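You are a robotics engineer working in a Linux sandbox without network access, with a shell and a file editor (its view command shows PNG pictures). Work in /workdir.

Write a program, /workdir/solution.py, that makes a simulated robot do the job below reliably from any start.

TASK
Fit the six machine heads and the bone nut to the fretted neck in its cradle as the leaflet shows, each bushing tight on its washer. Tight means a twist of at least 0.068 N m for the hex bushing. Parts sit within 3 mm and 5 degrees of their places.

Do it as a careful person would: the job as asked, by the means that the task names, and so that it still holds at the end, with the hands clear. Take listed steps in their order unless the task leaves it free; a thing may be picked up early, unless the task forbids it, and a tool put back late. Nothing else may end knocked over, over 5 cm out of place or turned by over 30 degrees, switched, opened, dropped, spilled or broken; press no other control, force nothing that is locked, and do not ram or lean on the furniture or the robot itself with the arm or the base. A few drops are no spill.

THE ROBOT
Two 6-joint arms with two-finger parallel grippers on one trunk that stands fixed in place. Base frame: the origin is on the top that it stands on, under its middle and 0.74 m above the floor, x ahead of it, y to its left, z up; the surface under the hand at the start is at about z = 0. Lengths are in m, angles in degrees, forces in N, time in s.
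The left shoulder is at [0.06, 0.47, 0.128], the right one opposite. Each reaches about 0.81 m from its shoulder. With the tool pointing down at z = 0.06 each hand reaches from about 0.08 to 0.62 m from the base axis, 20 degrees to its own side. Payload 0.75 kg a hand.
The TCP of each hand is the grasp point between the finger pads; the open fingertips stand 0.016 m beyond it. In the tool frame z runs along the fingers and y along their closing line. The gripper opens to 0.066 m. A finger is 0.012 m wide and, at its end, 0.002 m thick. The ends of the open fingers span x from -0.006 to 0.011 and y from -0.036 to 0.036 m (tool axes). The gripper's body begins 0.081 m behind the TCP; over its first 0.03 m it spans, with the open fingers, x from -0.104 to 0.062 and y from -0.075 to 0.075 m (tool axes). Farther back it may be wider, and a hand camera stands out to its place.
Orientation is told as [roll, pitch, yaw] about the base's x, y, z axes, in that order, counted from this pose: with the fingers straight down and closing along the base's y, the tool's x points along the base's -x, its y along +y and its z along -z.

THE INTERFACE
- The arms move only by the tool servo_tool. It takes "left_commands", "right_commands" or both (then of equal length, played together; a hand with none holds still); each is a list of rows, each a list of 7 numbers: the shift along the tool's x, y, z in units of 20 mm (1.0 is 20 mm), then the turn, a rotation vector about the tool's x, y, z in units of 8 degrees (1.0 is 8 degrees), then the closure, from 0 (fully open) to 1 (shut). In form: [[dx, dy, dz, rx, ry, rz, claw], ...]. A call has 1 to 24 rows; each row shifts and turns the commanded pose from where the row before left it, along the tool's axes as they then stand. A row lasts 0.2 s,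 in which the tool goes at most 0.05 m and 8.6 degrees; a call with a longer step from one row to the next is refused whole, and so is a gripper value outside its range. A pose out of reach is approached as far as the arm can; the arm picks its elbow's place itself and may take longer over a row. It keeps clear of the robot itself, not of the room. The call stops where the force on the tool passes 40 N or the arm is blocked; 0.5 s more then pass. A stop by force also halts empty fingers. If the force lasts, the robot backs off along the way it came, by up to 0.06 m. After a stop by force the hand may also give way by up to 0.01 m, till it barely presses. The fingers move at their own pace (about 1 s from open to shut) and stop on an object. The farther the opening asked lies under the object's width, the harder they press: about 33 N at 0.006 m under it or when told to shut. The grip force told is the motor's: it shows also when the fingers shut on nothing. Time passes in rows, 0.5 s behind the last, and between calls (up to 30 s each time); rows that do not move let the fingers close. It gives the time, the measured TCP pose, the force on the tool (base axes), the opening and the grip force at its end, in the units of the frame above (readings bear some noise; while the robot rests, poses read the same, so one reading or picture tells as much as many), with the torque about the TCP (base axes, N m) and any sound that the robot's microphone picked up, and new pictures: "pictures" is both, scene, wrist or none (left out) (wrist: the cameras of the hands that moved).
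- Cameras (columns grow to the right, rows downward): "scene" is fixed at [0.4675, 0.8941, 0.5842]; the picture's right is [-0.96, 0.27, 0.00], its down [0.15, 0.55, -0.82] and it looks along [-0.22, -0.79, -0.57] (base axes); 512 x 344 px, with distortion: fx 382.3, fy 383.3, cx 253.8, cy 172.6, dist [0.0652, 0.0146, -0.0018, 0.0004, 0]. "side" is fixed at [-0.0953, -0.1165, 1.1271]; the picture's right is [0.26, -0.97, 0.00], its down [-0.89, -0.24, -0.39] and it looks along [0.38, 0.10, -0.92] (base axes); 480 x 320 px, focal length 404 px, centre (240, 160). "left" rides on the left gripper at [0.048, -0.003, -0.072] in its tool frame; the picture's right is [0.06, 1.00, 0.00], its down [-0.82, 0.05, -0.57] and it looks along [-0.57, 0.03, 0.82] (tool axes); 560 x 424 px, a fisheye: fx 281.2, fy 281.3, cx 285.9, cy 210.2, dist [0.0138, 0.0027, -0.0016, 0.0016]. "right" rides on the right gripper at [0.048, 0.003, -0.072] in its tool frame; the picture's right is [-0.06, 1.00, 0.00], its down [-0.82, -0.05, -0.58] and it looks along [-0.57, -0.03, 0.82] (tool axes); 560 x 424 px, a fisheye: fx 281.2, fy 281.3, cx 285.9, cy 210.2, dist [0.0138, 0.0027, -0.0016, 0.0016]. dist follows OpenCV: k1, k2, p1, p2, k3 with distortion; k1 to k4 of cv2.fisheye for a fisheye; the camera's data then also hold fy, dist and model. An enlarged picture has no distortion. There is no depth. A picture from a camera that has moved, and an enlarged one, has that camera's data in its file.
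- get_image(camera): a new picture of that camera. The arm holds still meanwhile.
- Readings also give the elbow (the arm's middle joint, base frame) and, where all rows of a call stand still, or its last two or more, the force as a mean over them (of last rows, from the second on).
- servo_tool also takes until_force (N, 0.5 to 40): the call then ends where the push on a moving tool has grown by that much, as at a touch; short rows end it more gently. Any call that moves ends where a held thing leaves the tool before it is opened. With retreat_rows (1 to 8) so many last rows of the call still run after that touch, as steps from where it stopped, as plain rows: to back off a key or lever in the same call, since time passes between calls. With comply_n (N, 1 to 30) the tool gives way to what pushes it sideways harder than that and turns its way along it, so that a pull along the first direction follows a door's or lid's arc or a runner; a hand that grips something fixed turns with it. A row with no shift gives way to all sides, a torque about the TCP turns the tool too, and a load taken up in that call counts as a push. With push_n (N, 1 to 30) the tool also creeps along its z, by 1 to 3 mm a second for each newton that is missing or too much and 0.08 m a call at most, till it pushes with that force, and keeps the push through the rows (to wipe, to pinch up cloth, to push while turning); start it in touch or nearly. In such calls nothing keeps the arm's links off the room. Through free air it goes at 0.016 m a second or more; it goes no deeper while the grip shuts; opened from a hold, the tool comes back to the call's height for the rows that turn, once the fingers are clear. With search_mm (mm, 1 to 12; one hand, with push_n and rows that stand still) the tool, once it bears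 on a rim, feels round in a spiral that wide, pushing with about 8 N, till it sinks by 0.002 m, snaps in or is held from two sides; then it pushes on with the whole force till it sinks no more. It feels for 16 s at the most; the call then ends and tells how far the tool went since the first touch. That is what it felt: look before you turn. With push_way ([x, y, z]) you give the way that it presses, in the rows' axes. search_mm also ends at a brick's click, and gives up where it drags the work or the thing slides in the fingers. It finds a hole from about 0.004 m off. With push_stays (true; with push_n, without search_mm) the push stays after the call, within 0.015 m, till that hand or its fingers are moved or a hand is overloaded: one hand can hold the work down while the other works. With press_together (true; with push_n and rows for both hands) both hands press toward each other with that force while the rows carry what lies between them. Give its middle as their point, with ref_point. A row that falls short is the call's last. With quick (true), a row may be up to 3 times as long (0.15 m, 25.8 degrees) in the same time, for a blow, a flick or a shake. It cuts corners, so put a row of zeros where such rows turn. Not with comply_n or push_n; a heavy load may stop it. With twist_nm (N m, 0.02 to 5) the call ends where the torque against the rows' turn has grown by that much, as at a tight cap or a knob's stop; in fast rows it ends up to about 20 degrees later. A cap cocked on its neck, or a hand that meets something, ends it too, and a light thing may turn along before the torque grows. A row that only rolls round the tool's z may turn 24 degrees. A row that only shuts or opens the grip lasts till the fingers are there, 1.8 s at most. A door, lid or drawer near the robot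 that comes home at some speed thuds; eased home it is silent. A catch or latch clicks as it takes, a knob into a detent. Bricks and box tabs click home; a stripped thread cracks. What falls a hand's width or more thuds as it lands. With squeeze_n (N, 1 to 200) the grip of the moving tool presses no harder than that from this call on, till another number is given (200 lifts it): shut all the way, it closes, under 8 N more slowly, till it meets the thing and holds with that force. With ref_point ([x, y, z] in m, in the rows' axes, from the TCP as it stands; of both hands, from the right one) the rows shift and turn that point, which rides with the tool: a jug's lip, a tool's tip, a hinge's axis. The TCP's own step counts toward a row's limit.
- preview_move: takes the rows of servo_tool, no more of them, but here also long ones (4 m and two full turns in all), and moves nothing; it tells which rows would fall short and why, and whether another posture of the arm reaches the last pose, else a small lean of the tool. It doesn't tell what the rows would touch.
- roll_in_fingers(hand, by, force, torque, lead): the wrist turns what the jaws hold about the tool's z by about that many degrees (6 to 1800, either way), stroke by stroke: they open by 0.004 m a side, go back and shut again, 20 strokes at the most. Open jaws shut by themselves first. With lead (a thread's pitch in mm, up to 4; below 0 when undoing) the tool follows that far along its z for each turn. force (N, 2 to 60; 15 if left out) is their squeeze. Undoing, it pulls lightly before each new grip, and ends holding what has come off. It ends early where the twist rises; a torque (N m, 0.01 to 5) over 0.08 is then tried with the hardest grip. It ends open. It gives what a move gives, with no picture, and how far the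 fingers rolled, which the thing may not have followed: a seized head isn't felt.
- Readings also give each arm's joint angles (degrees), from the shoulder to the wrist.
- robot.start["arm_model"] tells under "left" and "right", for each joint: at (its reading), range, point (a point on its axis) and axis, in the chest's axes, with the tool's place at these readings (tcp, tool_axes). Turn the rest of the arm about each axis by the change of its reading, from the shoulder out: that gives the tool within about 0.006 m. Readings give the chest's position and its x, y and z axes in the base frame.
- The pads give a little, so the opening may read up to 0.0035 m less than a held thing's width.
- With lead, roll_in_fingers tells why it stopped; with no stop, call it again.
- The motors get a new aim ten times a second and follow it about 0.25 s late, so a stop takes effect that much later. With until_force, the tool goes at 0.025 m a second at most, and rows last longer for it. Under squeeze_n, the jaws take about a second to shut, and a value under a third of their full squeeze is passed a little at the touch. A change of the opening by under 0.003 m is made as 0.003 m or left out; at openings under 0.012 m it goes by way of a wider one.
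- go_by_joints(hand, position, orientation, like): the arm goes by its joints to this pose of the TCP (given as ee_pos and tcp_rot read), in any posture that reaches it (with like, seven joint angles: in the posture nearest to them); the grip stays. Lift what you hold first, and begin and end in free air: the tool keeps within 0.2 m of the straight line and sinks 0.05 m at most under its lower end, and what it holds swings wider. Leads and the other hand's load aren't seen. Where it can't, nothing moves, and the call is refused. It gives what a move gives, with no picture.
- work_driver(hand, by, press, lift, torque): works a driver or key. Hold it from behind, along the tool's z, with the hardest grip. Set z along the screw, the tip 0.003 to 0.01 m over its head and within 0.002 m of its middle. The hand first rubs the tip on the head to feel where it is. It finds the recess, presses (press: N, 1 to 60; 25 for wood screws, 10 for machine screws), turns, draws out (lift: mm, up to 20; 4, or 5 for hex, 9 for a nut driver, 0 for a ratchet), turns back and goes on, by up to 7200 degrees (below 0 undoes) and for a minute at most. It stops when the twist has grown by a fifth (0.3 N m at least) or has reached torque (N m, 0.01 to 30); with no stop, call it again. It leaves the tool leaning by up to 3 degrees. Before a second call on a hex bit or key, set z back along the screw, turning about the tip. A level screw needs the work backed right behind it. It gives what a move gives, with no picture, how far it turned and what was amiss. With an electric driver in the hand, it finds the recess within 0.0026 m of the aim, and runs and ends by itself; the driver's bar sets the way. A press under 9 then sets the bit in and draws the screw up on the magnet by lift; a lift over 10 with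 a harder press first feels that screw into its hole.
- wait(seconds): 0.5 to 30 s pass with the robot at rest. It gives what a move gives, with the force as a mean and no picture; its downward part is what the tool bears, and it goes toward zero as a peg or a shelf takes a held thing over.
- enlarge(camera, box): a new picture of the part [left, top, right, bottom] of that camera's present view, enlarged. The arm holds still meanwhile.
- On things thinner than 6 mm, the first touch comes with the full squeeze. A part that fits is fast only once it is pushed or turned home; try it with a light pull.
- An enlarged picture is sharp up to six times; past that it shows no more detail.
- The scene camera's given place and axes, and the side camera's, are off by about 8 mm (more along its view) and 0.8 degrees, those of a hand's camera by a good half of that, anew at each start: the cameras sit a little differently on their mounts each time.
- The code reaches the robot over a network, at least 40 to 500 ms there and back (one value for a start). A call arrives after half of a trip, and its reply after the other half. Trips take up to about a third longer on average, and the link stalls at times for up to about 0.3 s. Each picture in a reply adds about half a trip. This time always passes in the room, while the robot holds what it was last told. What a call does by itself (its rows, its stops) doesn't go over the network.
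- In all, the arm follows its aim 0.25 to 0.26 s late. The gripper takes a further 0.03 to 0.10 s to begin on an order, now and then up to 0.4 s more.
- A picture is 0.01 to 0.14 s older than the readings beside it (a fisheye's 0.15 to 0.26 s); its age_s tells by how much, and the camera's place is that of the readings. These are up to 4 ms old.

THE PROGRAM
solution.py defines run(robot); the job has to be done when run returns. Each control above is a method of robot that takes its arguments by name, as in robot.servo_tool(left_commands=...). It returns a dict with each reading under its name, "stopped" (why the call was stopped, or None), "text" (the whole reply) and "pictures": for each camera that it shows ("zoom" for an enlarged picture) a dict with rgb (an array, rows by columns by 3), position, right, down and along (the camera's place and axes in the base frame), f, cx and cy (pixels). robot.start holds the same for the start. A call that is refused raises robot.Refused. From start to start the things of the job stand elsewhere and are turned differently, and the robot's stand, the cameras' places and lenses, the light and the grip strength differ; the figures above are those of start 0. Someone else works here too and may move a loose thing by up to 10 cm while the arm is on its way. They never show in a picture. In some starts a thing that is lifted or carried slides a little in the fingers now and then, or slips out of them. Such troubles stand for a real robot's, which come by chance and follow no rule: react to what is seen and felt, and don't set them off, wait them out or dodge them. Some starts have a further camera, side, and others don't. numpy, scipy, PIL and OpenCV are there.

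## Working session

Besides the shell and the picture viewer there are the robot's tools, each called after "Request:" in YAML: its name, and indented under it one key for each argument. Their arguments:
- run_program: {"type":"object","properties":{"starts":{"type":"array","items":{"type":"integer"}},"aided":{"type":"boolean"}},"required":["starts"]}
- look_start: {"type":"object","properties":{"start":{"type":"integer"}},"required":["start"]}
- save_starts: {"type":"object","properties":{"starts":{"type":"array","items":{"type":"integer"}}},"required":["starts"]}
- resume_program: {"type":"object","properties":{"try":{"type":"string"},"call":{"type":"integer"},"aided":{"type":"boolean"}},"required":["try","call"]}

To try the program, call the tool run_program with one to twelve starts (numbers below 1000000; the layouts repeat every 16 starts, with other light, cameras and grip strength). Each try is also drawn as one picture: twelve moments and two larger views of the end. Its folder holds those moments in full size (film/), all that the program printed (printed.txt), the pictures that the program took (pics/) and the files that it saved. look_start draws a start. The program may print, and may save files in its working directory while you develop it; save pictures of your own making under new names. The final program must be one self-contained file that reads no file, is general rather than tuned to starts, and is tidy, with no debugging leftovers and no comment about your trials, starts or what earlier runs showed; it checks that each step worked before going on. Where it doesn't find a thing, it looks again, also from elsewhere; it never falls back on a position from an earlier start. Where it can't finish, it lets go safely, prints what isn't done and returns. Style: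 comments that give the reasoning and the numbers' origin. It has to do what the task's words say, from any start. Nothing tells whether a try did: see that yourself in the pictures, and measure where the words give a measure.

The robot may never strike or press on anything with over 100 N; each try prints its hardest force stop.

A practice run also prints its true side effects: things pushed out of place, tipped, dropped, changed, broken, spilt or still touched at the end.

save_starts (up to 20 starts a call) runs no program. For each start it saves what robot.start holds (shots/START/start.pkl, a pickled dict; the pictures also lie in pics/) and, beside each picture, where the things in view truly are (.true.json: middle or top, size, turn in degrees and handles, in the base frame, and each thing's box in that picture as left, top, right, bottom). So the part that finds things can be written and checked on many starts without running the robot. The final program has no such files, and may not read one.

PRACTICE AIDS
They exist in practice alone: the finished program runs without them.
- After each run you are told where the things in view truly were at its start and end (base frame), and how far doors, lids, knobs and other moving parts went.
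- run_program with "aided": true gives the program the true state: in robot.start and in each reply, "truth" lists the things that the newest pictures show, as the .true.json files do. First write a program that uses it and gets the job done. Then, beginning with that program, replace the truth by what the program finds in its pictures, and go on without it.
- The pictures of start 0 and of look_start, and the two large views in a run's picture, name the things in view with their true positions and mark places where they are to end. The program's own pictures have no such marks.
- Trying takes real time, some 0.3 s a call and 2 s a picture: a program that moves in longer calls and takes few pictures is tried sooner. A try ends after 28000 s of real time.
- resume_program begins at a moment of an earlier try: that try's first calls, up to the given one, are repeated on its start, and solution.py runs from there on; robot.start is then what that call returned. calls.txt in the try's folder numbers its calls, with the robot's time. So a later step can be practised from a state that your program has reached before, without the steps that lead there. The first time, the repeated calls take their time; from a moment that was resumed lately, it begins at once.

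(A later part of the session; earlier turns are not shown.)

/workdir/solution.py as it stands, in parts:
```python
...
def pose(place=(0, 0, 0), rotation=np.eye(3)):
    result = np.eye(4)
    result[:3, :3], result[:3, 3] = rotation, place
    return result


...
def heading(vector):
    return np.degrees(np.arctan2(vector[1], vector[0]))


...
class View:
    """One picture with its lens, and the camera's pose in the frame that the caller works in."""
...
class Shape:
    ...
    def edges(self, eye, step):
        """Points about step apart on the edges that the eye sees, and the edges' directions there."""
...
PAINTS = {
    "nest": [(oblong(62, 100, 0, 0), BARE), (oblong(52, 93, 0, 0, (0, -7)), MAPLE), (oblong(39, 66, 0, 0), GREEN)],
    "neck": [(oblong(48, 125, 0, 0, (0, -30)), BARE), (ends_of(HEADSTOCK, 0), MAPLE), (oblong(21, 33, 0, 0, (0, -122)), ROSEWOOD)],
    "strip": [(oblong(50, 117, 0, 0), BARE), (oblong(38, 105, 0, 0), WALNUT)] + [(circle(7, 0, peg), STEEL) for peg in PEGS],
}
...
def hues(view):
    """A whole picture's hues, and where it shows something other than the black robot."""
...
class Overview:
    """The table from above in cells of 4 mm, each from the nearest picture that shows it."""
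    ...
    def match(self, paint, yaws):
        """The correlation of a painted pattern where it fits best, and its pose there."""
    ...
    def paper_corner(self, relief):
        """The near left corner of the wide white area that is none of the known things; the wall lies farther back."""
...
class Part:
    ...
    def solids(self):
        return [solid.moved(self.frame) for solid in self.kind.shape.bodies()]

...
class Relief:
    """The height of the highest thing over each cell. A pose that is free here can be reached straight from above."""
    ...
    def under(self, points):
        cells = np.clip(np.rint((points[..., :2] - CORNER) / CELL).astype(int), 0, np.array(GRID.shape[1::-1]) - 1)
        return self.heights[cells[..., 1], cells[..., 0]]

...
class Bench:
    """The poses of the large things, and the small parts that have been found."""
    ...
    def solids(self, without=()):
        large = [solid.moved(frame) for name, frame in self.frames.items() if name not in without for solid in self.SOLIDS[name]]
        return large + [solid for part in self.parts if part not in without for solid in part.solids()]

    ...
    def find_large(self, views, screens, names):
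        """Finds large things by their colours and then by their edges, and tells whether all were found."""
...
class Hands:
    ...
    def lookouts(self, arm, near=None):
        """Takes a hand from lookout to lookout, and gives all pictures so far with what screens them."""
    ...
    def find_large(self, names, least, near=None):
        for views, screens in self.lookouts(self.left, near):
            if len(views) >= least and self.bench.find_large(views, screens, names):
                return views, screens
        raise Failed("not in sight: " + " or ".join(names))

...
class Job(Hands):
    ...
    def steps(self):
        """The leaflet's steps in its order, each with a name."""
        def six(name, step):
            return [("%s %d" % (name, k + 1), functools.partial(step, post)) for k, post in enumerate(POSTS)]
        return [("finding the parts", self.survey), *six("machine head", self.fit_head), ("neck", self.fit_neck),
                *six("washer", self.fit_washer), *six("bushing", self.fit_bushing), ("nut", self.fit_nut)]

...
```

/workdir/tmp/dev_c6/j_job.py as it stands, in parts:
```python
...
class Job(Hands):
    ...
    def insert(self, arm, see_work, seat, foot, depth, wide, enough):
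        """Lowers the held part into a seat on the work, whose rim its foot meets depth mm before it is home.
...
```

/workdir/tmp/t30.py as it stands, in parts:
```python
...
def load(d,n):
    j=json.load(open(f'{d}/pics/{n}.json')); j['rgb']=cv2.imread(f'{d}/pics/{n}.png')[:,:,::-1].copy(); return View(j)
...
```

View /workdir/runs/044_start223/film.png

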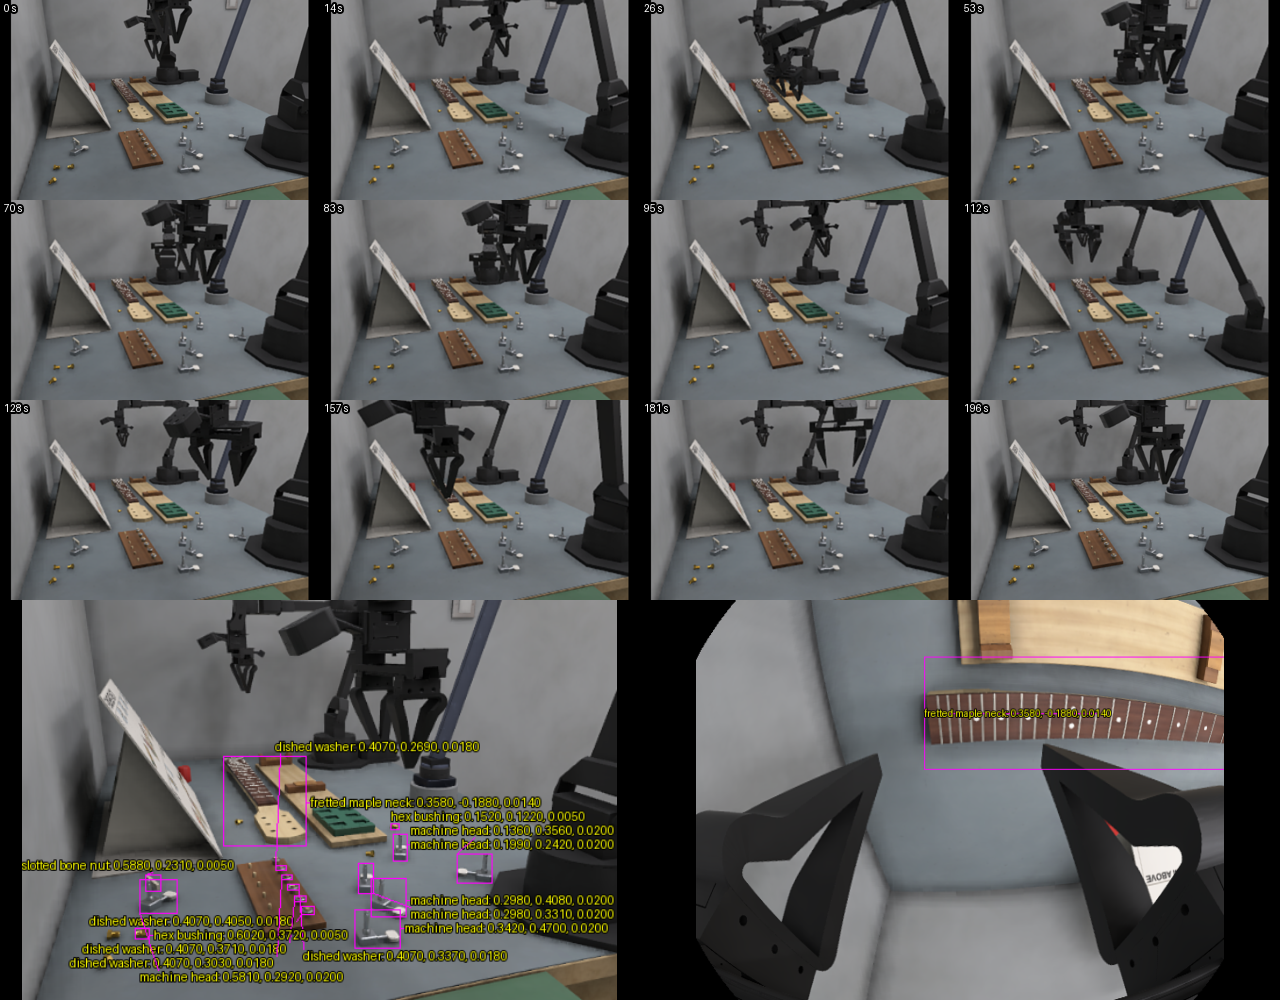

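```bash
cd /workdir && grep -n "def find_large(self, views" -A75 solution.py; grep -n "^class View" -A28 solution.py; grep -n "def look(self" -A22 solution.py; grep -n "def screens" -A12 solution.py; grep -n "def run" -B45 -A12 solution.py | tail -75
```

```text
1230:    def find_large(self, views, screens, names):
1231-        """Finds large things by their colours and then by their edges, and tells whether all were found."""
1232-        overview, found = Overview(views), 0
1233-        for name in names:
1234-            if name == "leaflet":
1235-                score, frame = overview.paper_corner(Relief(self.solids(), margin=6))
1236-            else:
1237-                score, frame = overview.match(PAINTS[name], range(-20, 21, 4) if name == "nest" else range(0, 360, 4))
1238-            # The leaflet's print blurs its corner and has lines like its left edge, so the outermost good fit is taken.
1239-            shifts = [Y * y for y in range(-24, 130, 12)] if name == "leaflet" else [Z * NEST_TOP * (name == "nest")]
1240-            fits = [fit(views, self.SHAPES[name], shifted(frame, shift), (8, 8, 1, 0.3, 0.3, 4), screens, reach=10) for shift in shifts]
1241-            edges = max(fits, key=lambda one: one.share + one.frame[1, 3] / 1500)
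1242-            if score > 0.35 and edges.share > 0.75:
1243-                self.frames[name], found = edges.frame, found + 1
1244-        return found == len(names)
1245-
1246-    def find_wall(self, views, screens):
1247-        """The wall stands behind the easel's prop; where its foot doesn't show, it is taken to touch the prop."""
1248-        nearest = apply(self.frames["leaflet"], [[192, 0, 0], [192, -424, 0]])[:, 0].max()
1249-        fits = [fit(views, self.SHAPES["wall"], pose([nearest + x, 150, 0]), (15, 0.1, 0.1, 0.1, 0.1, 1.5), screens, reach=8)
1250-                for x in range(0, 80, 12)]
1251-        self.frames["wall"] = next((f.frame for f in fits if f.share > 0.5), pose([nearest, 0, 0]))
1252-
1253-    def find_parts(self, arm, view, kinds, near):
1254-        """Takes a close look at each spot of the picture that no known thing explains."""
1255-        eye, ground = view.frame[:3, 3], Relief(self.solids([*self.parts, "leaflet", "wall"]), margin=0)
1256-        washers = rings(view, ground, [part.frame[:3, 3] for part in self.parts if part.kind is WASHER]) if WASHER in kinds else []
1257-        for colour, point in washers + spots(view, ground, near):
1258-            wanted = [kind for kind in kinds if kind.colour == colour and self.lacks(kind)]
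1259-            if not wanted or any(solid.hides(point[None], eye, grow=3)[0] for solid in self.solids()):
1260-                continue
1261-            close = arm.look(point, max(kind.radius for kind in wanted) + 10)
1262-            screens = arm.screens() + self.screens(point, 20)
1263-            for kind, mark in [(kind, mark) for kind in wanted for mark in kind.marks]:
1264-                found = identify(close, kind, mark, point, screens)
1265-                twice = any(np.linalg.norm(part.frame[:2, 3] - found.frame[:2, 3]) < 9 for part in self.parts)
1266-                # A plain shape, or a few edges of any shape, also fit other things.
1267-                if found.share > (0.85 if kind in (BUSHING, NUT) else 0.76) and found.support > 7 and not twice:
1268-                    self.parts.insert(0, Part(kind, found.frame))  # a part that has fallen may lie in the others' way, so it goes first
1269-                    break
1270-
1271-
1272-# ---------------------------------------------------------------- choosing grips and ways
1273-
1274-HOVER = 25.0  # the hand stops this far over its goal to look
1275-DROP = 4.0  # a part may be let go this far over the table
1276-DETOUR = 2.5  # the cost of putting a part down to take it anew; a pose at the end of a joint's range costs 2
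1277-PARKED = {"left": pose((330, 470, 230), tool_axes(0)), "right": pose((330, -470, 230), tool_axes(0))}
1278-
1279-
1280-class Planner:
1281-    """Rates poses of the hands among the things of the bench, leaving out those that are being handled."""
1282-
1283-    def __init__(self, bench, arms, without=()):
1284-        self.arms = arms
1285-        solids = ROBOT_SOLIDS + bench.solids(without)
1286-        self.tight, self.wide = Relief(solids, 2.0), Relief(solids, 7.0)
1287-
1288-    def cost(self, arm, tool, opening, hover=HOVER, lean=56.5):
1289-        """0 for an easy pose, more near the joints' ends and near things, infinite for one that cannot be had."""
1290-        if tool[2, 2] > -np.cos(np.radians(lean)) or abs(tool[2, 1]) > 0.36:  # the hand may lean by 21 degrees toward a finger
1291-            return np.inf
1292-        joints = arm.joints_for(tool)
1293-        spare = np.minimum(joints - LOWEST, HIGHEST - joints)
1294-        points = apply(tool, hand_points(round(opening)))
1295-        if spare.min() < 0 or self.tight.room(points) < 0.8 or not arm.reaches(shifted(tool, Z * hover)):
1296-            return np.inf
1297-        strain = 2 * np.sum(np.maximum(1 - spare / [10, 10, 30, 50, 25, 25], 0))
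1298-        return strain + (self.wide.room(points) < 0.8) + 4 * abs(tool[2, 1]) + 0.5 * (arm.side == "right")
1299-
1300-    def costs(self, kind, frame, wanted=None, tool=Grip.taking):
1301-        """The cost of each arm with each grip on a part in this pose; where wanted is given, only of those finite in it."""
1302-        costs = np.zeros((2, len(kind.grips))) if wanted is None else np.where(np.isfinite(wanted), 0, np.inf)
1303-        for arm, k in np.argwhere(costs == 0):
1304-            costs[arm, k] = self.cost(self.arms[arm], tool(kind.grips[k], frame), kind.grips[k].gape) + kind.grips[k].cost / 2
1305-        return costs
93:class View:
94-    """One picture with its lens, and the camera's pose in the frame that the caller works in."""
95-
96-    def __init__(self, picture, frame=None):
97-        self.rgb = np.asarray(picture["rgb"])
98-        self.told = pose(1000 * np.asarray(picture["position"]),
99-                         square_up(np.array([picture["right"], picture["down"], picture["along"]]).T))
100-        self.frame = self.told if frame is None else frame
101-        self.focal = np.array([picture["f"], picture.get("fy", picture["f"])])
102-        self.centre = np.array([picture["cx"], picture["cy"]])
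103-        self.fisheye = picture.get("model") == "fisheye"
104-        self.dist = np.asarray(picture.get("dist", np.zeros(4)), float)
105-        self.size = np.array(self.rgb.shape[1::-1])
106-        self.blurred, self.sloped = {}, {}
107-
108-    def pixels(self, local):
109-        """Pixels of points given in the camera's own axes."""
110-        local = np.asarray(local, float)
111-        if self.fisheye:
112-            side = np.hypot(local[..., 0], local[..., 1]) + 1e-9
113-            angle = np.arctan2(side, local[..., 2])
114-            flat = local[..., :2] * (angle * np.polyval(np.r_[self.dist[::-1], 1], angle ** 2) / side)[..., None]
115-        else:
116-            flat = local[..., :2] / np.maximum(local[..., 2:], 1e-3)
117-        return flat * self.focal + self.centre
118-
119-    def project(self, points):
120-        return self.pixels(apply(inverse(self.frame), points))
121-
655:    def look(self, point=None, radius=None):
656-        """The whole picture of this hand's camera, or an enlarged one of the ball about a point."""
657-        self.lens.frame = self.tool @ self.eye
658-        if point is None:
659-            return View(self.robot.get_image(camera=self.side)["pictures"][self.side], self.lens.frame)
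660-        half = np.clip(radius / np.linalg.norm(point - self.lens.frame[:3, 3]) * self.lens.focal[0], 30, 150)
661-        middle = np.clip(self.lens.project(point), half, self.lens.size - half)
662-        box = [int(corner) for corner in np.r_[middle - half, middle + half]]
663-        return View(self.robot.enlarge(camera=self.side, box=box)["pictures"]["zoom"], self.lens.frame)
664-
665-    def viewpoint(self, point, distance, yaw, lean=0.0, off=15.0):
666-        """The tool's pose in which the camera sees the point from that far, off degrees ahead of the fingers' way."""
667-        axes = tool_axes(yaw, lean)
668-        return pose(point - axes @ (distance * turn(Y, -off)[:, 2] + self.eye[:3, 3]), axes)
669-
670-
671-# ---------------------------------------------------------------- the shapes, as measured in close-up pictures
672-
673-TIP = 16.0  # the fingertips stand this far beyond the TCP
674-PAD = 3.75  # and their middle this far along the tool's x
675-FINGERTIPS = np.array([PAD, 0, TIP])
676-NEST_TOP = 27.0
677-POSTS = [np.array([x, y, 0.0]) for y in (-40, 0, 40) for x in (-20, 20)]  # about the middle of the nest and of the holes
651:    def screens(self):
652-        """The fingers, as far as they stand in the camera's way."""
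653-        return [solid.moved(self.tool) for solid in finger_solids(self.opening, 85)]
654-
655-    def look(self, point=None, radius=None):
656-        """The whole picture of this hand's camera, or an enlarged one of the ball about a point."""
657-        self.lens.frame = self.tool @ self.eye
658-        if point is None:
659-            return View(self.robot.get_image(camera=self.side)["pictures"][self.side], self.lens.frame)
660-        half = np.clip(radius / np.linalg.norm(point - self.lens.frame[:3, 3]) * self.lens.focal[0], 30, 150)
661-        middle = np.clip(self.lens.project(point), half, self.lens.size - half)
662-        box = [int(corner) for corner in np.r_[middle - half, middle + half]]
663-        return View(self.robot.enlarge(camera=self.side, box=box)["pictures"]["zoom"], self.lens.frame)
--
1220:    def screens(self, point, radius, without=()):
1221-        """What may hide the ball about a point; it is shrunk a little, since things touch."""
1222-        return [solid.shrunk(0.8) for solid in self.solids(without) if solid.clearance(point) < radius + 40]
1223-
1224-    def loose(self, kind):
1225-        return [part for part in self.parts if part.kind is kind and not part.fitted]
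1226-
1227-    def lacks(self, kind):
1228-        return kind.count - sum(part.kind is kind for part in self.parts)
1229-
1230-    def find_large(self, views, screens, names):
1231-        """Finds large things by their colours and then by their edges, and tells whether all were found."""
1232-        overview, found = Overview(views), 0
1954-                return arm.opening > 8
1955-        return False
1956-
1957:    def run_down(self, arm, part, height):
1958-        """Screws a bushing on in strokes of the wrist, and tells whether it came tight."""
1959-        seat, flats = part.frame[:3, 3] - Z * height, heading(part.frame[:3, 0])
1960-        twists = []
1961-        for _ in range(int(height * 360 / 300) + 3):  # the pitch is 1 mm, and a stroke 300 degrees
1962-            back = wrap(heading(arm.tool[:3, 0]) - flats, 60)
1963-            self.check(arm, arm.roll(back - 60 * np.floor((arm.joints[5] + back - LOWEST[5]) / 60)))
1964-            if not self.grip_hex(arm, seat, height):
1965-                break
1966-            self.check(arm, arm.ease_down())
1967-            before, twists = arm.joints[5], []
1968-            stop = arm.roll(HIGHEST[5] - before, twist_nm=0.06)
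1969-            while stop and "torque" in stop and len(twists) < 14 and arm.joints[5] < HIGHEST[5] and not is_tight(twists):
--
2007-        seen = self.see_part(arm, part, (2, 0.3, 2, 2, 3, 1), 4, [shifted(goal, Z * 4)])  # the slot leaves it 0.3 mm of play
2008-        off = inverse(goal) @ part.frame
2009-        if not seen or gap(off, pose())[0] > 2.5 or gap(off, pose())[1] > 4.5:
2010-            raise Mishap("the nut does not sit in its slot")
2011-        part.fitted = True
2012-
2013-    def steps(self):
2014-        """The leaflet's steps in its order, each with a name."""
2015-        def six(name, step):
2016-            return [("%s %d" % (name, k + 1), functools.partial(step, post)) for k, post in enumerate(POSTS)]
2017-        return [("finding the parts", self.survey), *six("machine head", self.fit_head), ("neck", self.fit_neck),
2018-                *six("washer", self.fit_washer), *six("bushing", self.fit_bushing), ("nut", self.fit_nut)]
2019-
2020-    def attempt(self, step):
2021-        """Does a step, trying again after a mishap; a part that has failed twice in the same grip is taken anew."""
2022-        in_hand = 0
2023-        for _ in range(12):
2024-            try:
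2025-                if in_hand > 1 and self.held.kind is not NECK:
2026-                    self.put_aside()
2027-                    in_hand = 0
2028-                return step()
2029-            except Mishap as mishap:
2030-                print("Setback: %s." % mishap)
2031-                reason = mishap
2032-                self.recover()
2033-                in_hand = in_hand + 1 if self.held else 0
2034-        raise Failed(reason)
2035-
2036-    def leave(self):
2037-        """Puts down what is held, and takes the hands clear of the work."""
2038-        if self.held:
2039-            self.put_aside()
2040-        for arm in self.arms:
2041-            self.travel(arm, PARKED[arm.side], OPEN, alone=False)
2042-
2043-    def let_go(self):
2044-        """Where a held part cannot be taken to a bare place, it is lowered till it meets what lies under it."""
2045-        if self.held:
2046-            arm, height = self.holder, apply(self.held.frame, self.held.kind.hull)[:, 2].min()
2047-            arm.follow([shifted(arm.tool, -Z * height)], step=10, until_force=10)
2048-            arm.set_opening(self.grip.gape)
2049-            arm.follow([shifted(arm.tool, Z * HOVER)])
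2050-
2051-
2052:def run(robot):
2053-    job = Job(robot)
2054-    steps = job.steps()
2055-    for k, (_, step) in enumerate(steps):
2056-        try:
2057-            job.attempt(step)
2058-        except Exception as reason:  # whatever stops the work, the hands still have to let go of it
2059-            print("Not done: %s. Reason: %s." % (", ".join(name for name, _ in steps[k:]), reason))
2060-            break
2061-    else:
2062-        print("The machine heads, washers, bushings and the nut are fitted.")
2063-    try:
2064-        job.attempt(job.leave)
```

```bash
cd /workdir && python3 -c "
from PIL import Image
import glob
fs=sorted(glob.glob('runs/044_start223/pics/0[5-9]*_left.png'))
W=Image.new('RGB',(5*392,3*297))
for i,f in enumerate(fs[:15]):
    W.paste(Image.open(f).resize((392,297)),((i%5)*392,(i//5)*297))
W.save('tmp/m223.png')"; ls dev
```

```text
a_base.py
b_vision.py
c_arm.py
d_parts.py
dbg.py
e_calib.py
ed.py
f_find.py
g_bench.py
h_plan.py
header.txt
i_hands.py
j_job.py
kin.py
mont.py
show.py
sumry.py
y_note.py
z_run.py
```

View /workdir/tmp/m223.png

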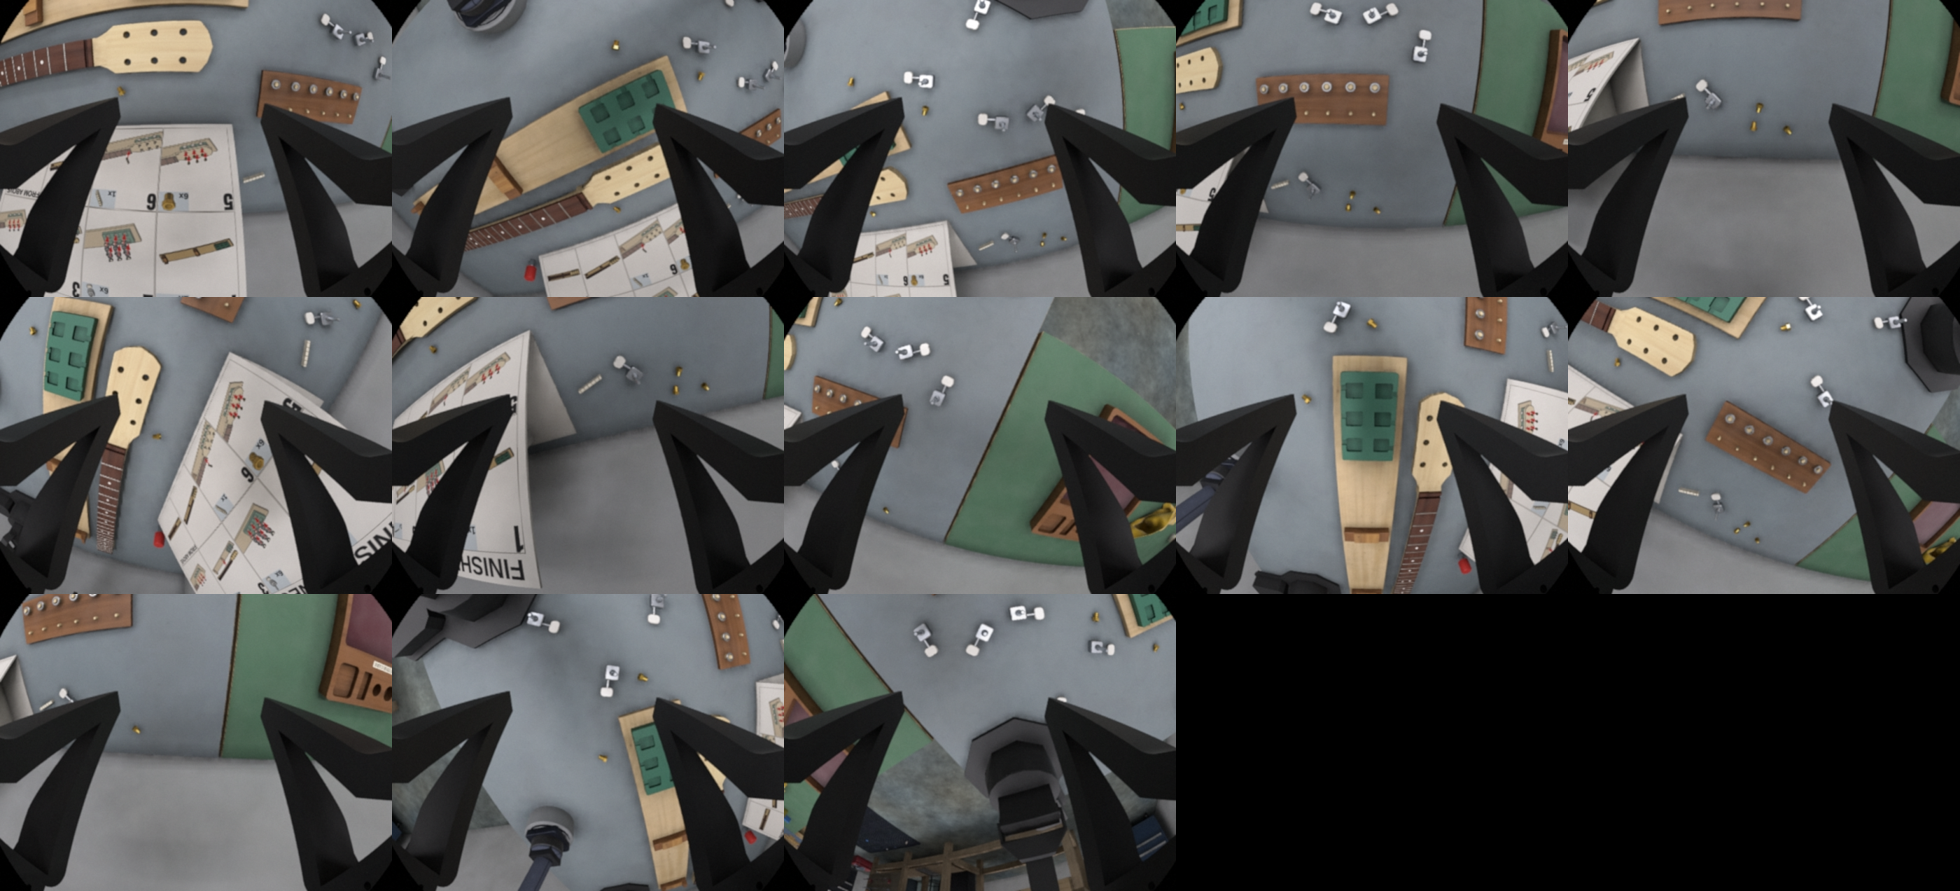

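```bash
cd /workdir && cat > tmp/r223.py <<'EOF'
import sys, json, glob, numpy as np
sys.path.insert(0,'.')
from PIL import Image
import solution as S
fs=sorted(glob.glob('runs/044_start223/pics/0[5-9]*_left.png'))
views=[]
for f in fs:
    d=json.load(open(f[:-4]+'.json'))
    d['rgb']=np.array(Image.open(f).convert('RGB'))
    views.append(S.View(d))
print(list(d.keys()))
b=S.Bench()
for n in (5,9,13):
    vs=views[:n]; screens=[[] for _ in vs]
    ov=S.Overview(vs)
    for name in ("nest","neck","strip","leaflet"):
        if name=="leaflet":
            score,frame=ov.paper_corner(S.Relief(b.solids(),margin=6))
        else:
            score,frame=ov.match(S.PAINTS[name], range(-20,21,4) if name=="nest" else range(0,360,4))
        print(n,name,round(float(score),2),frame[:3,3].round(0),round(S.heading(frame[:3,0])),flush=True)
        if name!="leaflet": b.frames[name]=frame
EOF
timeout 100 python3 tmp/r223.py; grep -n "^class Overview" -A75 solution.py
```

```text
['position', 'right', 'down', 'along', 'f', 'cx', 'cy', 'fy', 'dist', 'model', 'age_s', 'rgb']
5 nest 0.59 [244.  88.   0.] -4
5 neck 0.87 [352.  40.   0.] -4
5 strip 0.87 [420. 312.   0.] 0
5 leaflet 1.0 [348. 316.   0.] 0
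9 nest 0.58 [240.  96.   0.] 0
9 neck 0.87 [352.  40.   0.] -4
9 strip 0.86 [420. 312.   0.] 0
9 leaflet 1.0 [348. 316.   0.] 0
13 nest 0.58 [240.  96.   0.] 0
13 neck 0.87 [352.  40.   0.] -4
13 strip 0.85 [420. 312.   0.] 0
13 leaflet 1.0 [476. 168.   0.] 0
904:class Overview:
905-    """The table from above in cells of 4 mm, each from the nearest picture that shows it."""
906-
907-    def __init__(self, views):
908-        self.points = on_table(GRID[::2, ::2], 10)
909-        self.hues = np.zeros(self.points.shape, np.float32)
910-        nearest = np.full(self.points.shape[:2], 600.0)
911-        for view in views:
912-            tones, clear = hues(view)
913-            pixels, distance = view.project(self.points), np.linalg.norm(self.points - view.frame[:3, 3], axis=2)
914-            better = view.holds(pixels, 3) & (sample(clear.astype(np.float32), pixels) > 0.99) & (distance < nearest)
915-            self.hues[better], nearest[better] = sample(tones, pixels)[better], distance[better]
916-        self.power = np.sum(self.hues ** 2, axis=2) + np.float32(0.1) * (nearest == 600)  # unseen is not the same as bare
917-
918-    def match(self, paint, yaws):
919-        """The correlation of a painted pattern where it fits best, and its pose there."""
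920-        half = int(np.linalg.norm(paint[0][0], axis=1).max() / (2 * CELL)) + 1
921-        best = (-1.0, None)
922-        for yaw in yaws:
923-            pattern = np.zeros((2 * half + 1, 2 * half + 1, 4), np.float32)
924-            for outline, hue in paint:
925-                corners = ((outline @ turn(Z, yaw).T)[:, :2] / (2 * CELL) + half) * 16
926-                cv2.fillPoly(pattern, [corners.astype(np.int32)], (*hue, 1), shift=4)
927-            alike = sum(cv2.filter2D(self.hues[..., k], -1, pattern[..., k]) for k in range(3))
928-            own = np.sum(pattern[..., :3] ** 2)
929-            score = alike / np.sqrt(own * np.maximum(cv2.filter2D(self.power, -1, pattern[..., 3]), 0.3 * own))
930-            cell = np.unravel_index(np.argmax(score), score.shape)
931-            if score[cell] > best[0]:
932-                best = score[cell], pose(self.points[cell] * [1, 1, 0], turn(Z, yaw))
933-        return best
934-
935-    def paper_corner(self, relief):
936-        """The near left corner of the wide white area that is none of the known things; the wall lies farther back."""
937-        white = (self.hues[..., 0] > 0.17) & (self.hues[..., 1] < 0.25) & (relief.under(self.points) == 0)
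938-        wide = cv2.morphologyEx(white.astype(np.uint8), cv2.MORPH_OPEN, np.ones((5, 9))) > 0
939-        wide &= self.points[..., 0] > self.points[relief.under(self.points) > 0][:, 0].mean()
940-        points = self.points[wide]
941-        return (1.0, pose(points[np.argmax(points @ [-5, 1, 0])] * [1, 1, 0])) if len(points) else (0.0, pose())
942-
943-
944-MARK_HEIGHT = 6.0  # a resting part shows its colour about this far over what it rests on
945-
946-
947-def place_of(view, pixel, ground, rise=MARK_HEIGHT):
948-    """The place of a mark on the line of sight to what shows rise mm over the ground."""
949-    line = np.array([view.on_level(pixel, height + rise) for height in range(70, -1, -1)])
950-    return view.on_level(pixel, line[np.argmax(line[:, 2] - rise < ground.under(line) + 0.5), 2] - rise + MARK_HEIGHT)
951-
952-
953-def rings(view, ground, known):
954-    """The steel rings other than those at the known places, the clearest first.
955-
956-    On pale wood a washer makes no bright spot, but it differs from what shows in it and about it.
957-    """
958-    places = view.frame[:2, 3] + np.stack(np.meshgrid(*[np.arange(-380, 380.0)] * 2), axis=-1)
959-    pixels = view.project(on_table(places, 20))  # on any level from the table to the headstock, its size then comes out about right
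960-    above, steps = sample(hues(view)[0], pixels), []
961-    for way in circle(1, 0, sides=12)[:, :2]:
962-        inside, ring, outside = (np.roll(above, -np.rint(way * radius).astype(int), (1, 0)) for radius in (2, 6, 10))
963-        steel = (ring[..., 0] > -0.2) & (ring[..., 1] < 0.3)
964-        steps.append(np.linalg.norm([ring - inside, ring - outside], axis=3).min(0) * steel)
965-    score = np.sort(steps, axis=0)[3] * view.holds(pixels, 12)  # the step that holds three quarters of the way round
966-    peaks = (score == cv2.dilate(score, np.ones((15, 15)))) & (score > 0.1)
967-    for place in known:
968-        peaks &= np.linalg.norm(places - view.on_level(view.project(place), 20)[:2], axis=2) > 8
969-    return [("steel", place_of(view, pixel, ground, 1.0)) for pixel in pixels[peaks][np.argsort(-score[peaks])[:12]]]
970-
971-
972-def spots(view, ground, near=None):
973-    """The small white, brass and steel spots: their colours and places, the largest first.
974-
975-    A spot needs bare table about it, unless it lies within 120 mm of the place near which something has fallen.
976-    """
977-    tones, clear = hues(view)
978-    bare = (np.abs(tones - [-0.05, 0, 0]) < [0.25, 0.1, 0.07]).all(2).astype(np.float32)
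979-    excess = tones - (cv2.medianBlur(np.clip(128 + 100 * tones, 0, 255).astype(np.uint8), 41) - 128.0) / 100
```

View /workdir/runs/044_start216/film.png

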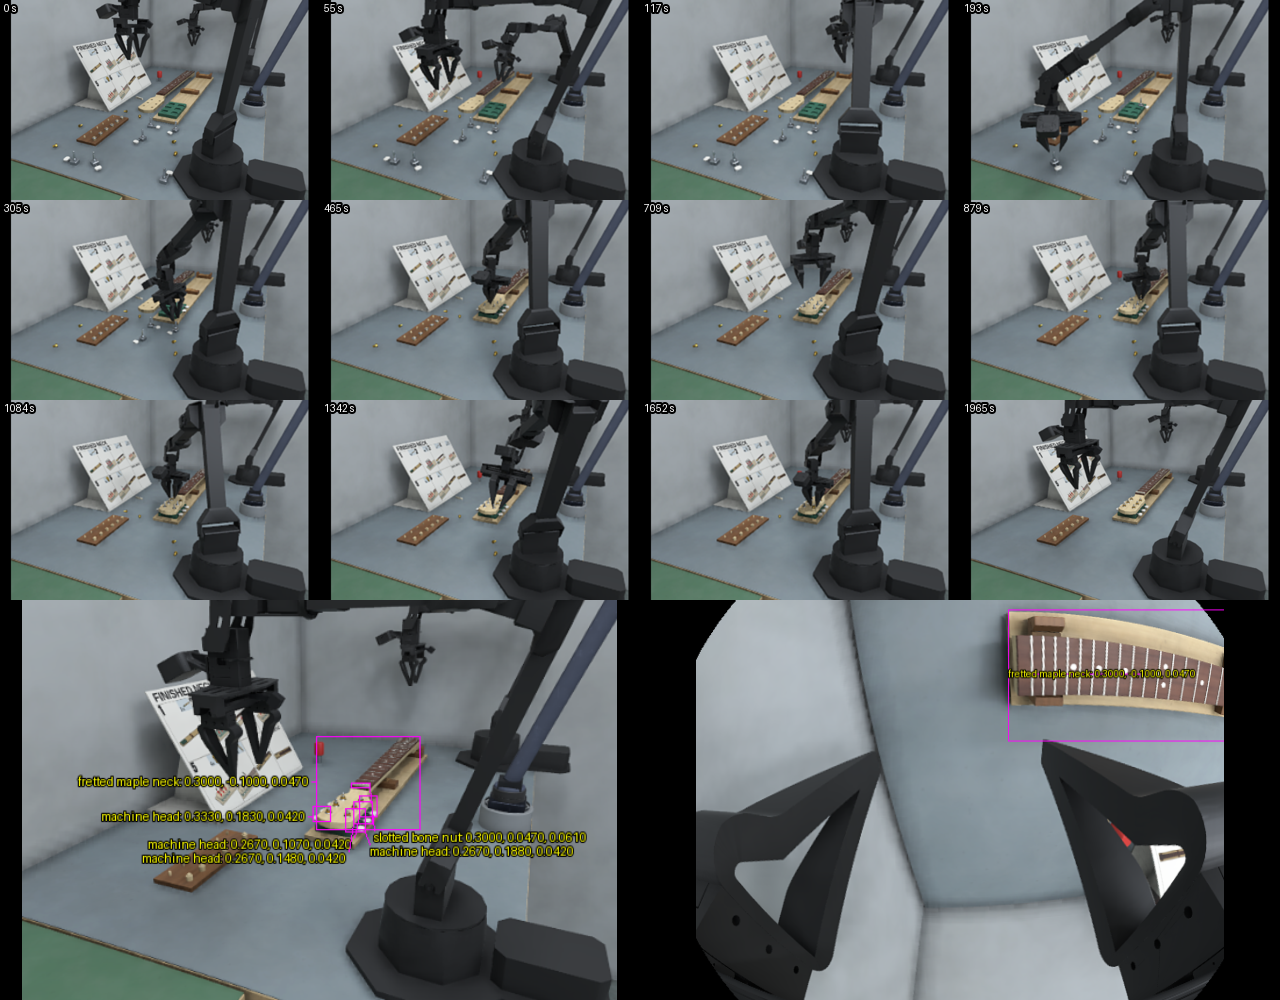

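```bash
cd /workdir && cat > tmp/r223b.py <<'EOF'
import sys, json, glob, numpy as np, cv2
sys.path.insert(0,'.')
from PIL import Image
import solution as S
fs=sorted(glob.glob('runs/044_start223/pics/0[5-9]*_left.png'))
views=[]
for f in fs:
    d=json.load(open(f[:-4]+'.json'))
    d['rgb']=np.array(Image.open(f).convert('RGB'))
    views.append(S.View(d))
b=S.Bench()
b.frames['nest']=S.pose([247,96,0]); b.frames['neck']=S.pose([358,40,0]); b.frames['strip']=S.pose([425,318,0])
relief=S.Relief(b.solids(),margin=6)
rows=[]
for n in (5,9,13):
    ov=S.Overview(views[:n]); ims=[np.clip(128+200*ov.hues[...,0],0,255).astype(np.uint8)]
    for th in (0.17,0.25,0.33):
        white=(ov.hues[...,0]>th)&(ov.hues[...,1]<0.25)&(relief.under(ov.points)==0)
        wide=cv2.morphologyEx(white.astype(np.uint8),cv2.MORPH_OPEN,np.ones((5,9)))>0
        wide&=ov.points[...,0]>ov.points[relief.under(ov.points)>0][:,0].mean()
        p=ov.points[wide]
        print(n,th,p[np.argmax(p@[-5,1,0])] if len(p) else None)
        ims.append((white*100+wide*155).astype(np.uint8))
    rows.append(np.hstack(ims))
Image.fromarray(np.vstack(rows)).save('tmp/w223.png')
print(np.vstack(rows).shape)
EOF
timeout 60 python3 tmp/r223b.py; grep -n "^def hues" -A16 solution.py; grep -n "rounds" solution.py; ls -ld --time-style=full-iso runs/044_start*/printed.txt | awk '{print $7,$9}'
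```

```text
5 0.17 [480. 164.  10.]
5 0.25 [480. 160.  10.]
5 0.33 [516. 168.  10.]
9 0.17 [476. 168.  10.]
9 0.25 [476. 164.  10.]
9 0.33 [472. -88.  10.]
13 0.17 [476. 168.  10.]
13 0.25 [476. 164.  10.]
13 0.33 [472. -88.  10.]
(1050, 1000)
889:def hues(view):
890-    """A whole picture's hues, and where it shows something other than the black robot."""
891-    tones = view.tones(0.7) @ HUE_MIX
892-    half = GRID[280:600:4, 90:400:4] * [1, np.sign(view.frame[1, 3] + 50)]  # x 60 to 680, y -120 to 520 toward the camera's side
893-    pixels = view.project(on_table(half, 0).reshape(-1, 3))
894-    seen = sample(tones, pixels[view.holds(pixels)][None])[0]
895-    seen = seen[seen[:, 0] > np.percentile(seen[:, 0], 90) - 0.9]
896-    apart = (seen[:, None] - seen[None, ::20]) * [0.4, 1, 1]
897-    alike = np.linalg.norm(apart, axis=2) < 0.1
898-    tones = tones - np.median(seen[alike[:, np.argmax(alike.sum(0))]], axis=0)  # the commonest tone is the table's
899-    black = (tones[..., 0] < -0.45) & (tones[..., 1] < 0.25) & (tones[..., 2] < 0.08)
900-    black = cv2.morphologyEx(black.astype(np.uint8), cv2.MORPH_OPEN, np.ones((7, 7)))
901-    return tones, cv2.dilate(black, np.ones((9, 9))) == 0
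902-
903-
904-class Overview:
905-    """The table from above in cells of 4 mm, each from the nearest picture that shows it."""
1395:        self.rounds = 0  # of the lookouts
1443:        swing = (0, 25, -25)[self.rounds % 3]  # each round sees things a little differently, past the fingers
1453:        self.rounds += 1
03:31:02.000631549 runs/044_start208/printed.txt
03:33:56.252637918 runs/044_start209/printed.txt
03:36:39.448643883 runs/044_start210/printed.txt
03:36:48.784644224 runs/044_start212/printed.txt
03:31:28.220632507 runs/044_start213/printed.txt
03:34:24.752638960 runs/044_start214/printed.txt
03:31:23.600632339 runs/044_start215/printed.txt
03:33:35.008637141 runs/044_start216/printed.txt
03:27:07.340622972 runs/044_start218/printed.txt
03:32:45.496635332 runs/044_start219/printed.txt
03:34:46.392639750 runs/044_start221/printed.txt
02:47:35.936536300 runs/044_start223/printed.txt
```

View /workdir/tmp/w223.png

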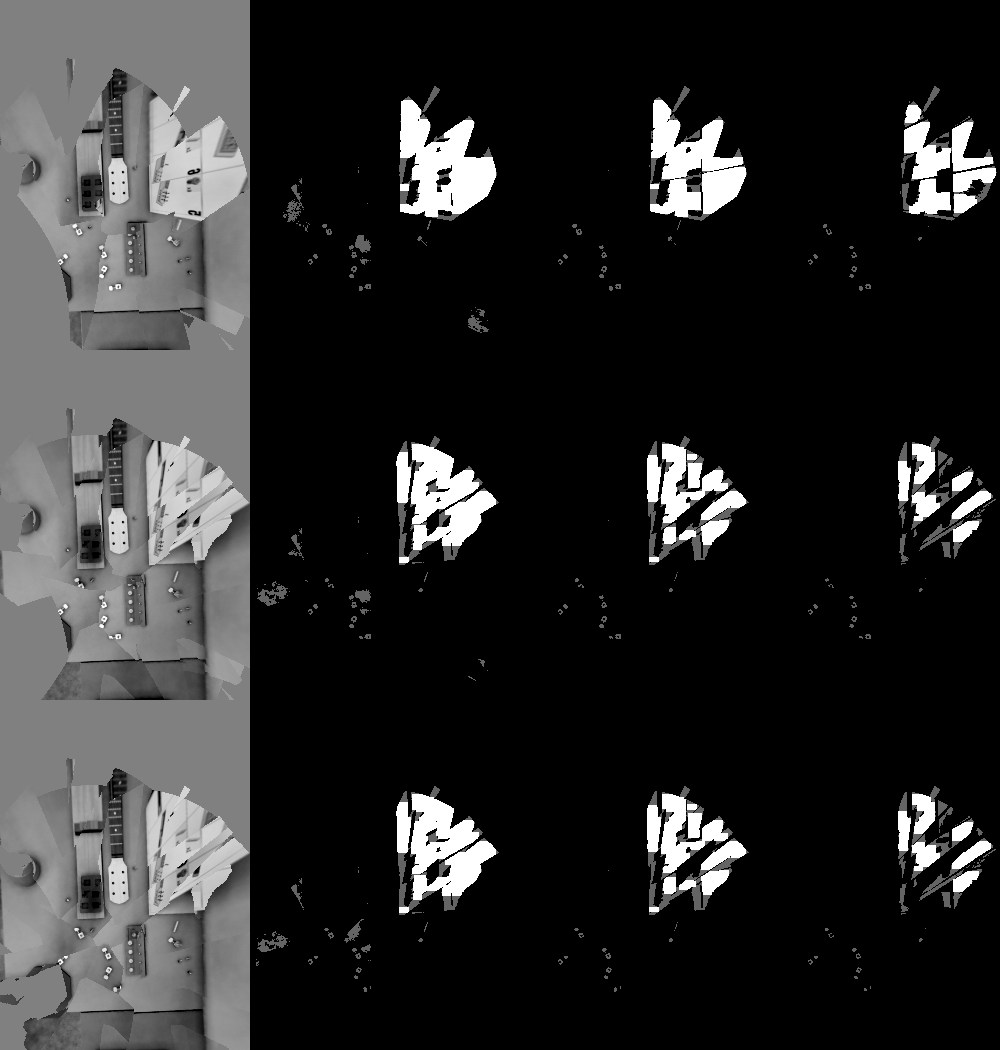

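```bash
cd /workdir && python3 - <<'EOF'
s=open('tmp/final_v2.py').read()
def rep(a,b):
    global s
    assert s.count(a)==1,a
    s=s.replace(a,b)
rep("def paper_corner(self, relief):","def paper_corner(self, relief, whiteness):")
rep("white = (self.hues[..., 0] > 0.17) & (self.hues[..., 1] < 0.25) & (relief.under","white = (self.hues[..., 0] > whiteness) & (self.hues[..., 1] < 0.25) & (relief.under")
rep("def find_large(self, views, screens, names):","def find_large(self, views, screens, names, whiteness=None):")
rep("overview.paper_corner(Relief(self.solids(), margin=6))","overview.paper_corner(Relief(self.solids(), margin=6), whiteness)")
rep("""        for views, screens in self.lookouts(self.left, near):
            if len(views) >= least and self.bench.find_large(views, screens, names):
                return views, screens
""","""        # Paper is some 0.35 brighter than the table. A sheen on the table can pass for it, so further rounds ask for more of that.
        for whiteness in (0.17, 0.25, 0.25):
            for views, screens in self.lookouts(self.left, near):
                if len(views) >= least and self.bench.find_large(views, screens, names, whiteness):
                    return views, screens
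""")
open('tmp/final_v3.py','w').write(s)
rep("    steps = job.steps()\n","    steps = job.steps()[:1]\n")
rep("            if score > 0.35 and edges.share > 0.75:","            print(len(views), whiteness, name, round(float(score),2), frame[:2,3].round(0), round(float(edges.share),2), edges.frame[:2,3].round(0))\n            if score > 0.35 and edges.share > 0.75:")
rep('        print("The machine heads, washers, bushings and the nut are fitted.")','        print("SURVEY ONLY", [(p.kind.name, p.frame[:2,3].round(0).tolist()) for p in job.bench.parts])')
open('solution.py','w').write(s)
EOF
python3 -m py_compile solution.py tmp/final_v3.py; diff tmp/final_v2.py tmp/final_v3.py; grep -n "robot.start" solution.py; head -3 runs/044_start223/calls.txt | cut -c1-200
```

```text
935c935
<     def paper_corner(self, relief):
---
>     def paper_corner(self, relief, whiteness):
937c937
<         white = (self.hues[..., 0] > 0.17) & (self.hues[..., 1] < 0.25) & (relief.under(self.points) == 0)
---
>         white = (self.hues[..., 0] > whiteness) & (self.hues[..., 1] < 0.25) & (relief.under(self.points) == 0)
1230c1230
<     def find_large(self, views, screens, names):
---
>     def find_large(self, views, screens, names, whiteness=None):
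1235c1235
<                 score, frame = overview.paper_corner(Relief(self.solids(), margin=6))
---
>                 score, frame = overview.paper_corner(Relief(self.solids(), margin=6), whiteness)
1456,1458c1456,1460
<         for views, screens in self.lookouts(self.left, near):
<             if len(views) >= least and self.bench.find_large(views, screens, names):
<                 return views, screens
---
>         # Paper is some 0.35 brighter than the table. A sheen on the table can pass for it, so further rounds ask for more of that.
>         for whiteness in (0.17, 0.25, 0.25):
>             for views, screens in self.lookouts(self.left, near):
>                 if len(views) >= least and self.bench.find_large(views, screens, names, whiteness):
>                     return views, screens
451:        model = robot.start["arm_model"][side]
453:        self.shoulder = points[1] + 1000 * np.array(robot.start["chest position"])
458:        self.note(robot.start)
459:        self.lens = View(robot.start["pictures"][side])
1 0.8 s servo_tool
2 1.0 s enlarge
3 2.4 s servo_tool
```

Request:
resume_program:
  try: "044_start223"
  call: 0

```text
refused: call: 1 to 72 in that try
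```

Request:
save_starts:
  starts: [223]

```text
shots/223: start.pkl, pics/000_scene.true.json, pics/000_right.true.json, pics/000_left.true.json, pics/000_side.true.json
```

```bash
cd /workdir && python3 - <<'EOF'
import pickle, json, numpy as np
st=pickle.load(open('shots/223/start.pkl','rb'))
keep={k:st[k] for k in ("arm_model","chest position")}
txt=json.dumps(keep,default=lambda o:np.asarray(o).tolist())
s=open('solution.py').read()
s=s.replace("def run(robot):\n    job = Job(robot)\n",f'''class Proxy:
    def __init__(self, robot):
        import json
        self.robot = robot
        self.start = dict(json.loads({txt!r}), **robot.start)
        self.start["pictures"] = {{side: robot.get_image(camera=side)["pictures"][side] for side in ("left", "right")}}

    def __getattr__(self, name):
        return getattr(self.robot, name)


def run(robot):
    job = Job(Proxy(robot))
''')
assert 'Proxy(robot)' in s
open('solution.py','w').write(s)
EOF
python3 -m py_compile solution.py
```

```text
(no output)
```

Request:
resume_program:
  try: "044_start223"
  call: 1

```text
start 223: the program ran to its end; ended at 191 s after 88 calls; force stops 0; side effects: none; picture: runs/046_start223/film.png
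truly, at the start (base frame, m): fretted maple neck middle [0.358, -0.188, 0.014], turned -90.0 degrees; slotted bone nut middle [0.588, 0.231, 0.005], turned 21.0 degrees; machine head middle [0.298, 0.408, 0.02], turned 32.0 degrees; dished washer middle [0.407, 0.405, 0.018], turned -90.0 degrees; machine head middle [0.199, 0.242, 0.02], turned 156.0 degrees; dished washer middle [0.407, 0.371, 0.018], turned -90.0 degrees; machine head middle [0.342, 0.47, 0.02], turned 86.0 degrees; dished washer middle [0.407, 0.337, 0.018], turned -90.0 degrees; machine head middle [0.298, 0.331, 0.02], turned 160.0 degrees; dished washer middle [0.407, 0.303, 0.018], turned -90.0 degrees; machine head middle [0.581, 0.292, 0.02], turned 132.0 degrees; dished washer middle [0.407, 0.269, 0.018], turned -90.0 degrees; machine head middle [0.136, 0.356, 0.02], turned -127.0 degrees; dished washer middle [0.407, 0.235, 0.018], turned -90.0 degrees; hex bushing middle [0.602, 0.372, 0.005], turned -13.0 degrees; hex bushing middle [0.152, 0.122, 0.005], turned 141.0 degrees
truly, at the end (base frame, m): fretted maple neck middle [0.358, -0.188, 0.014], turned -90.0 degrees; slotted bone nut middle [0.588, 0.231, 0.005], turned 21.0 degrees; machine head middle [0.298, 0.408, 0.02], turned 32.0 degrees; dished washer middle [0.407, 0.405, 0.018], turned -90.0 degrees; machine head middle [0.199, 0.242, 0.02], turned 156.0 degrees; dished washer middle [0.407, 0.371, 0.018], turned -90.0 degrees; machine head middle [0.342, 0.47, 0.02], turned 86.0 degrees; dished washer middle [0.407, 0.337, 0.018], turned -90.0 degrees; machine head middle [0.298, 0.331, 0.02], turned 160.0 degrees; dished washer middle [0.407, 0.303, 0.018], turned -90.0 degrees; machine head middle [0.581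, 0.292, 0.02], turned 132.0 degrees; dished washer middle [0.407, 0.269, 0.018], turned -90.0 degrees; machine head middle [0.136, 0.356, 0.02], turned -127.0 degrees; dished washer middle [0.407, 0.235, 0.018], turned -90.0 degrees; hex bushing middle [0.602, 0.372, 0.005], turned -13.0 degrees; hex bushing middle [0.152, 0.122, 0.005], turned 141.0 degrees
1 None nest 0.32 [700. 272.] 0.3 [696. 275.]
1 None nest 0.62 [252.  92.] 0.94 [249.  92.]
5 0.17 neck 0.89 [364.  48.] 0.95 [364.  59.]
5 0.17 strip 0.92 [428. 320.] 0.98 [428. 323.]
5 0.17 leaflet 1.0 [316. 312.] 0.48 [298. 430.]
6 0.17 neck 0.89 [364.  48.] 0.95 [364.  59.]
6 0.17 strip 0.93 [428. 320.] 0.98 [428. 323.]
6 0.17 leaflet 1.0 [316. 312.] 0.51 [299. 431.]
7 0.17 neck 0.89 [364.  48.] 0.94 [364.  58.]
7 0.17 strip 0.93 [428. 320.] 0.98 [428. 323.]
7 0.17 leaflet 1.0 [316. 312.] 0.51 [299. 431.]
8 0.17 neck 0.89 [364.  48.] 0.94 [364.  58.]
8 0.17 strip 0.93 [428. 320.] 0.98 [428. 323.]
8 0.17 leaflet 1.0 [316. 312.] 0.49 [299. 430.]
9 0.17 neck 0.89 [364.  48.] 0.94 [364.  59.]
9 0.17 strip 0.93 [428. 320.] 0.98 [428. 323.]
9 0.17 leaflet 1.0 [316. 312.] 0.53 [297. 430.]
10 0.17 neck 0.89 [364.  48.] 0.94 [364.  59.]
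10 0.17 strip 0.92 [428. 320.] 0.97 [428. 323.]
10 0.17 leaflet 1.0 [484. 176.] 0.95 [483. 179.]
SURVEY ONLY [('bushing', [638.0, 423.0]), ('bushing', [601.0, 377.0]), ('bushing', [636.0, 368.0]), ('machine head', [594.0, 304.0]), ('machine head', [128.0, 365.0]), ('bushing', [249.0, 234.0]), ('bushing', [157.0, 121.0]), ('machine head', [208.0, 254.0]), ('bushing', [431.0, 3.0]), ('machine head', [354.0, 469.0]), ('machine head', [304.0, 397.0]), ('nut', [591.0, 235.0]), ('machine head', [305.0, 343.0]), ('washer', [409.0, 237.0]), ('washer', [409.0, 271.0]), ('washer', [409.0, 305.0]), ('washer', [408.0, 339.0]), ('washer', [408.0, 373.0]), ('washer', [408.0, 407.0])]
```

```bash
cd /workdir && cp solution.py tmp/survey_test.py && cp tmp/final_v2.py solution.py
```

```text
(no output)
```

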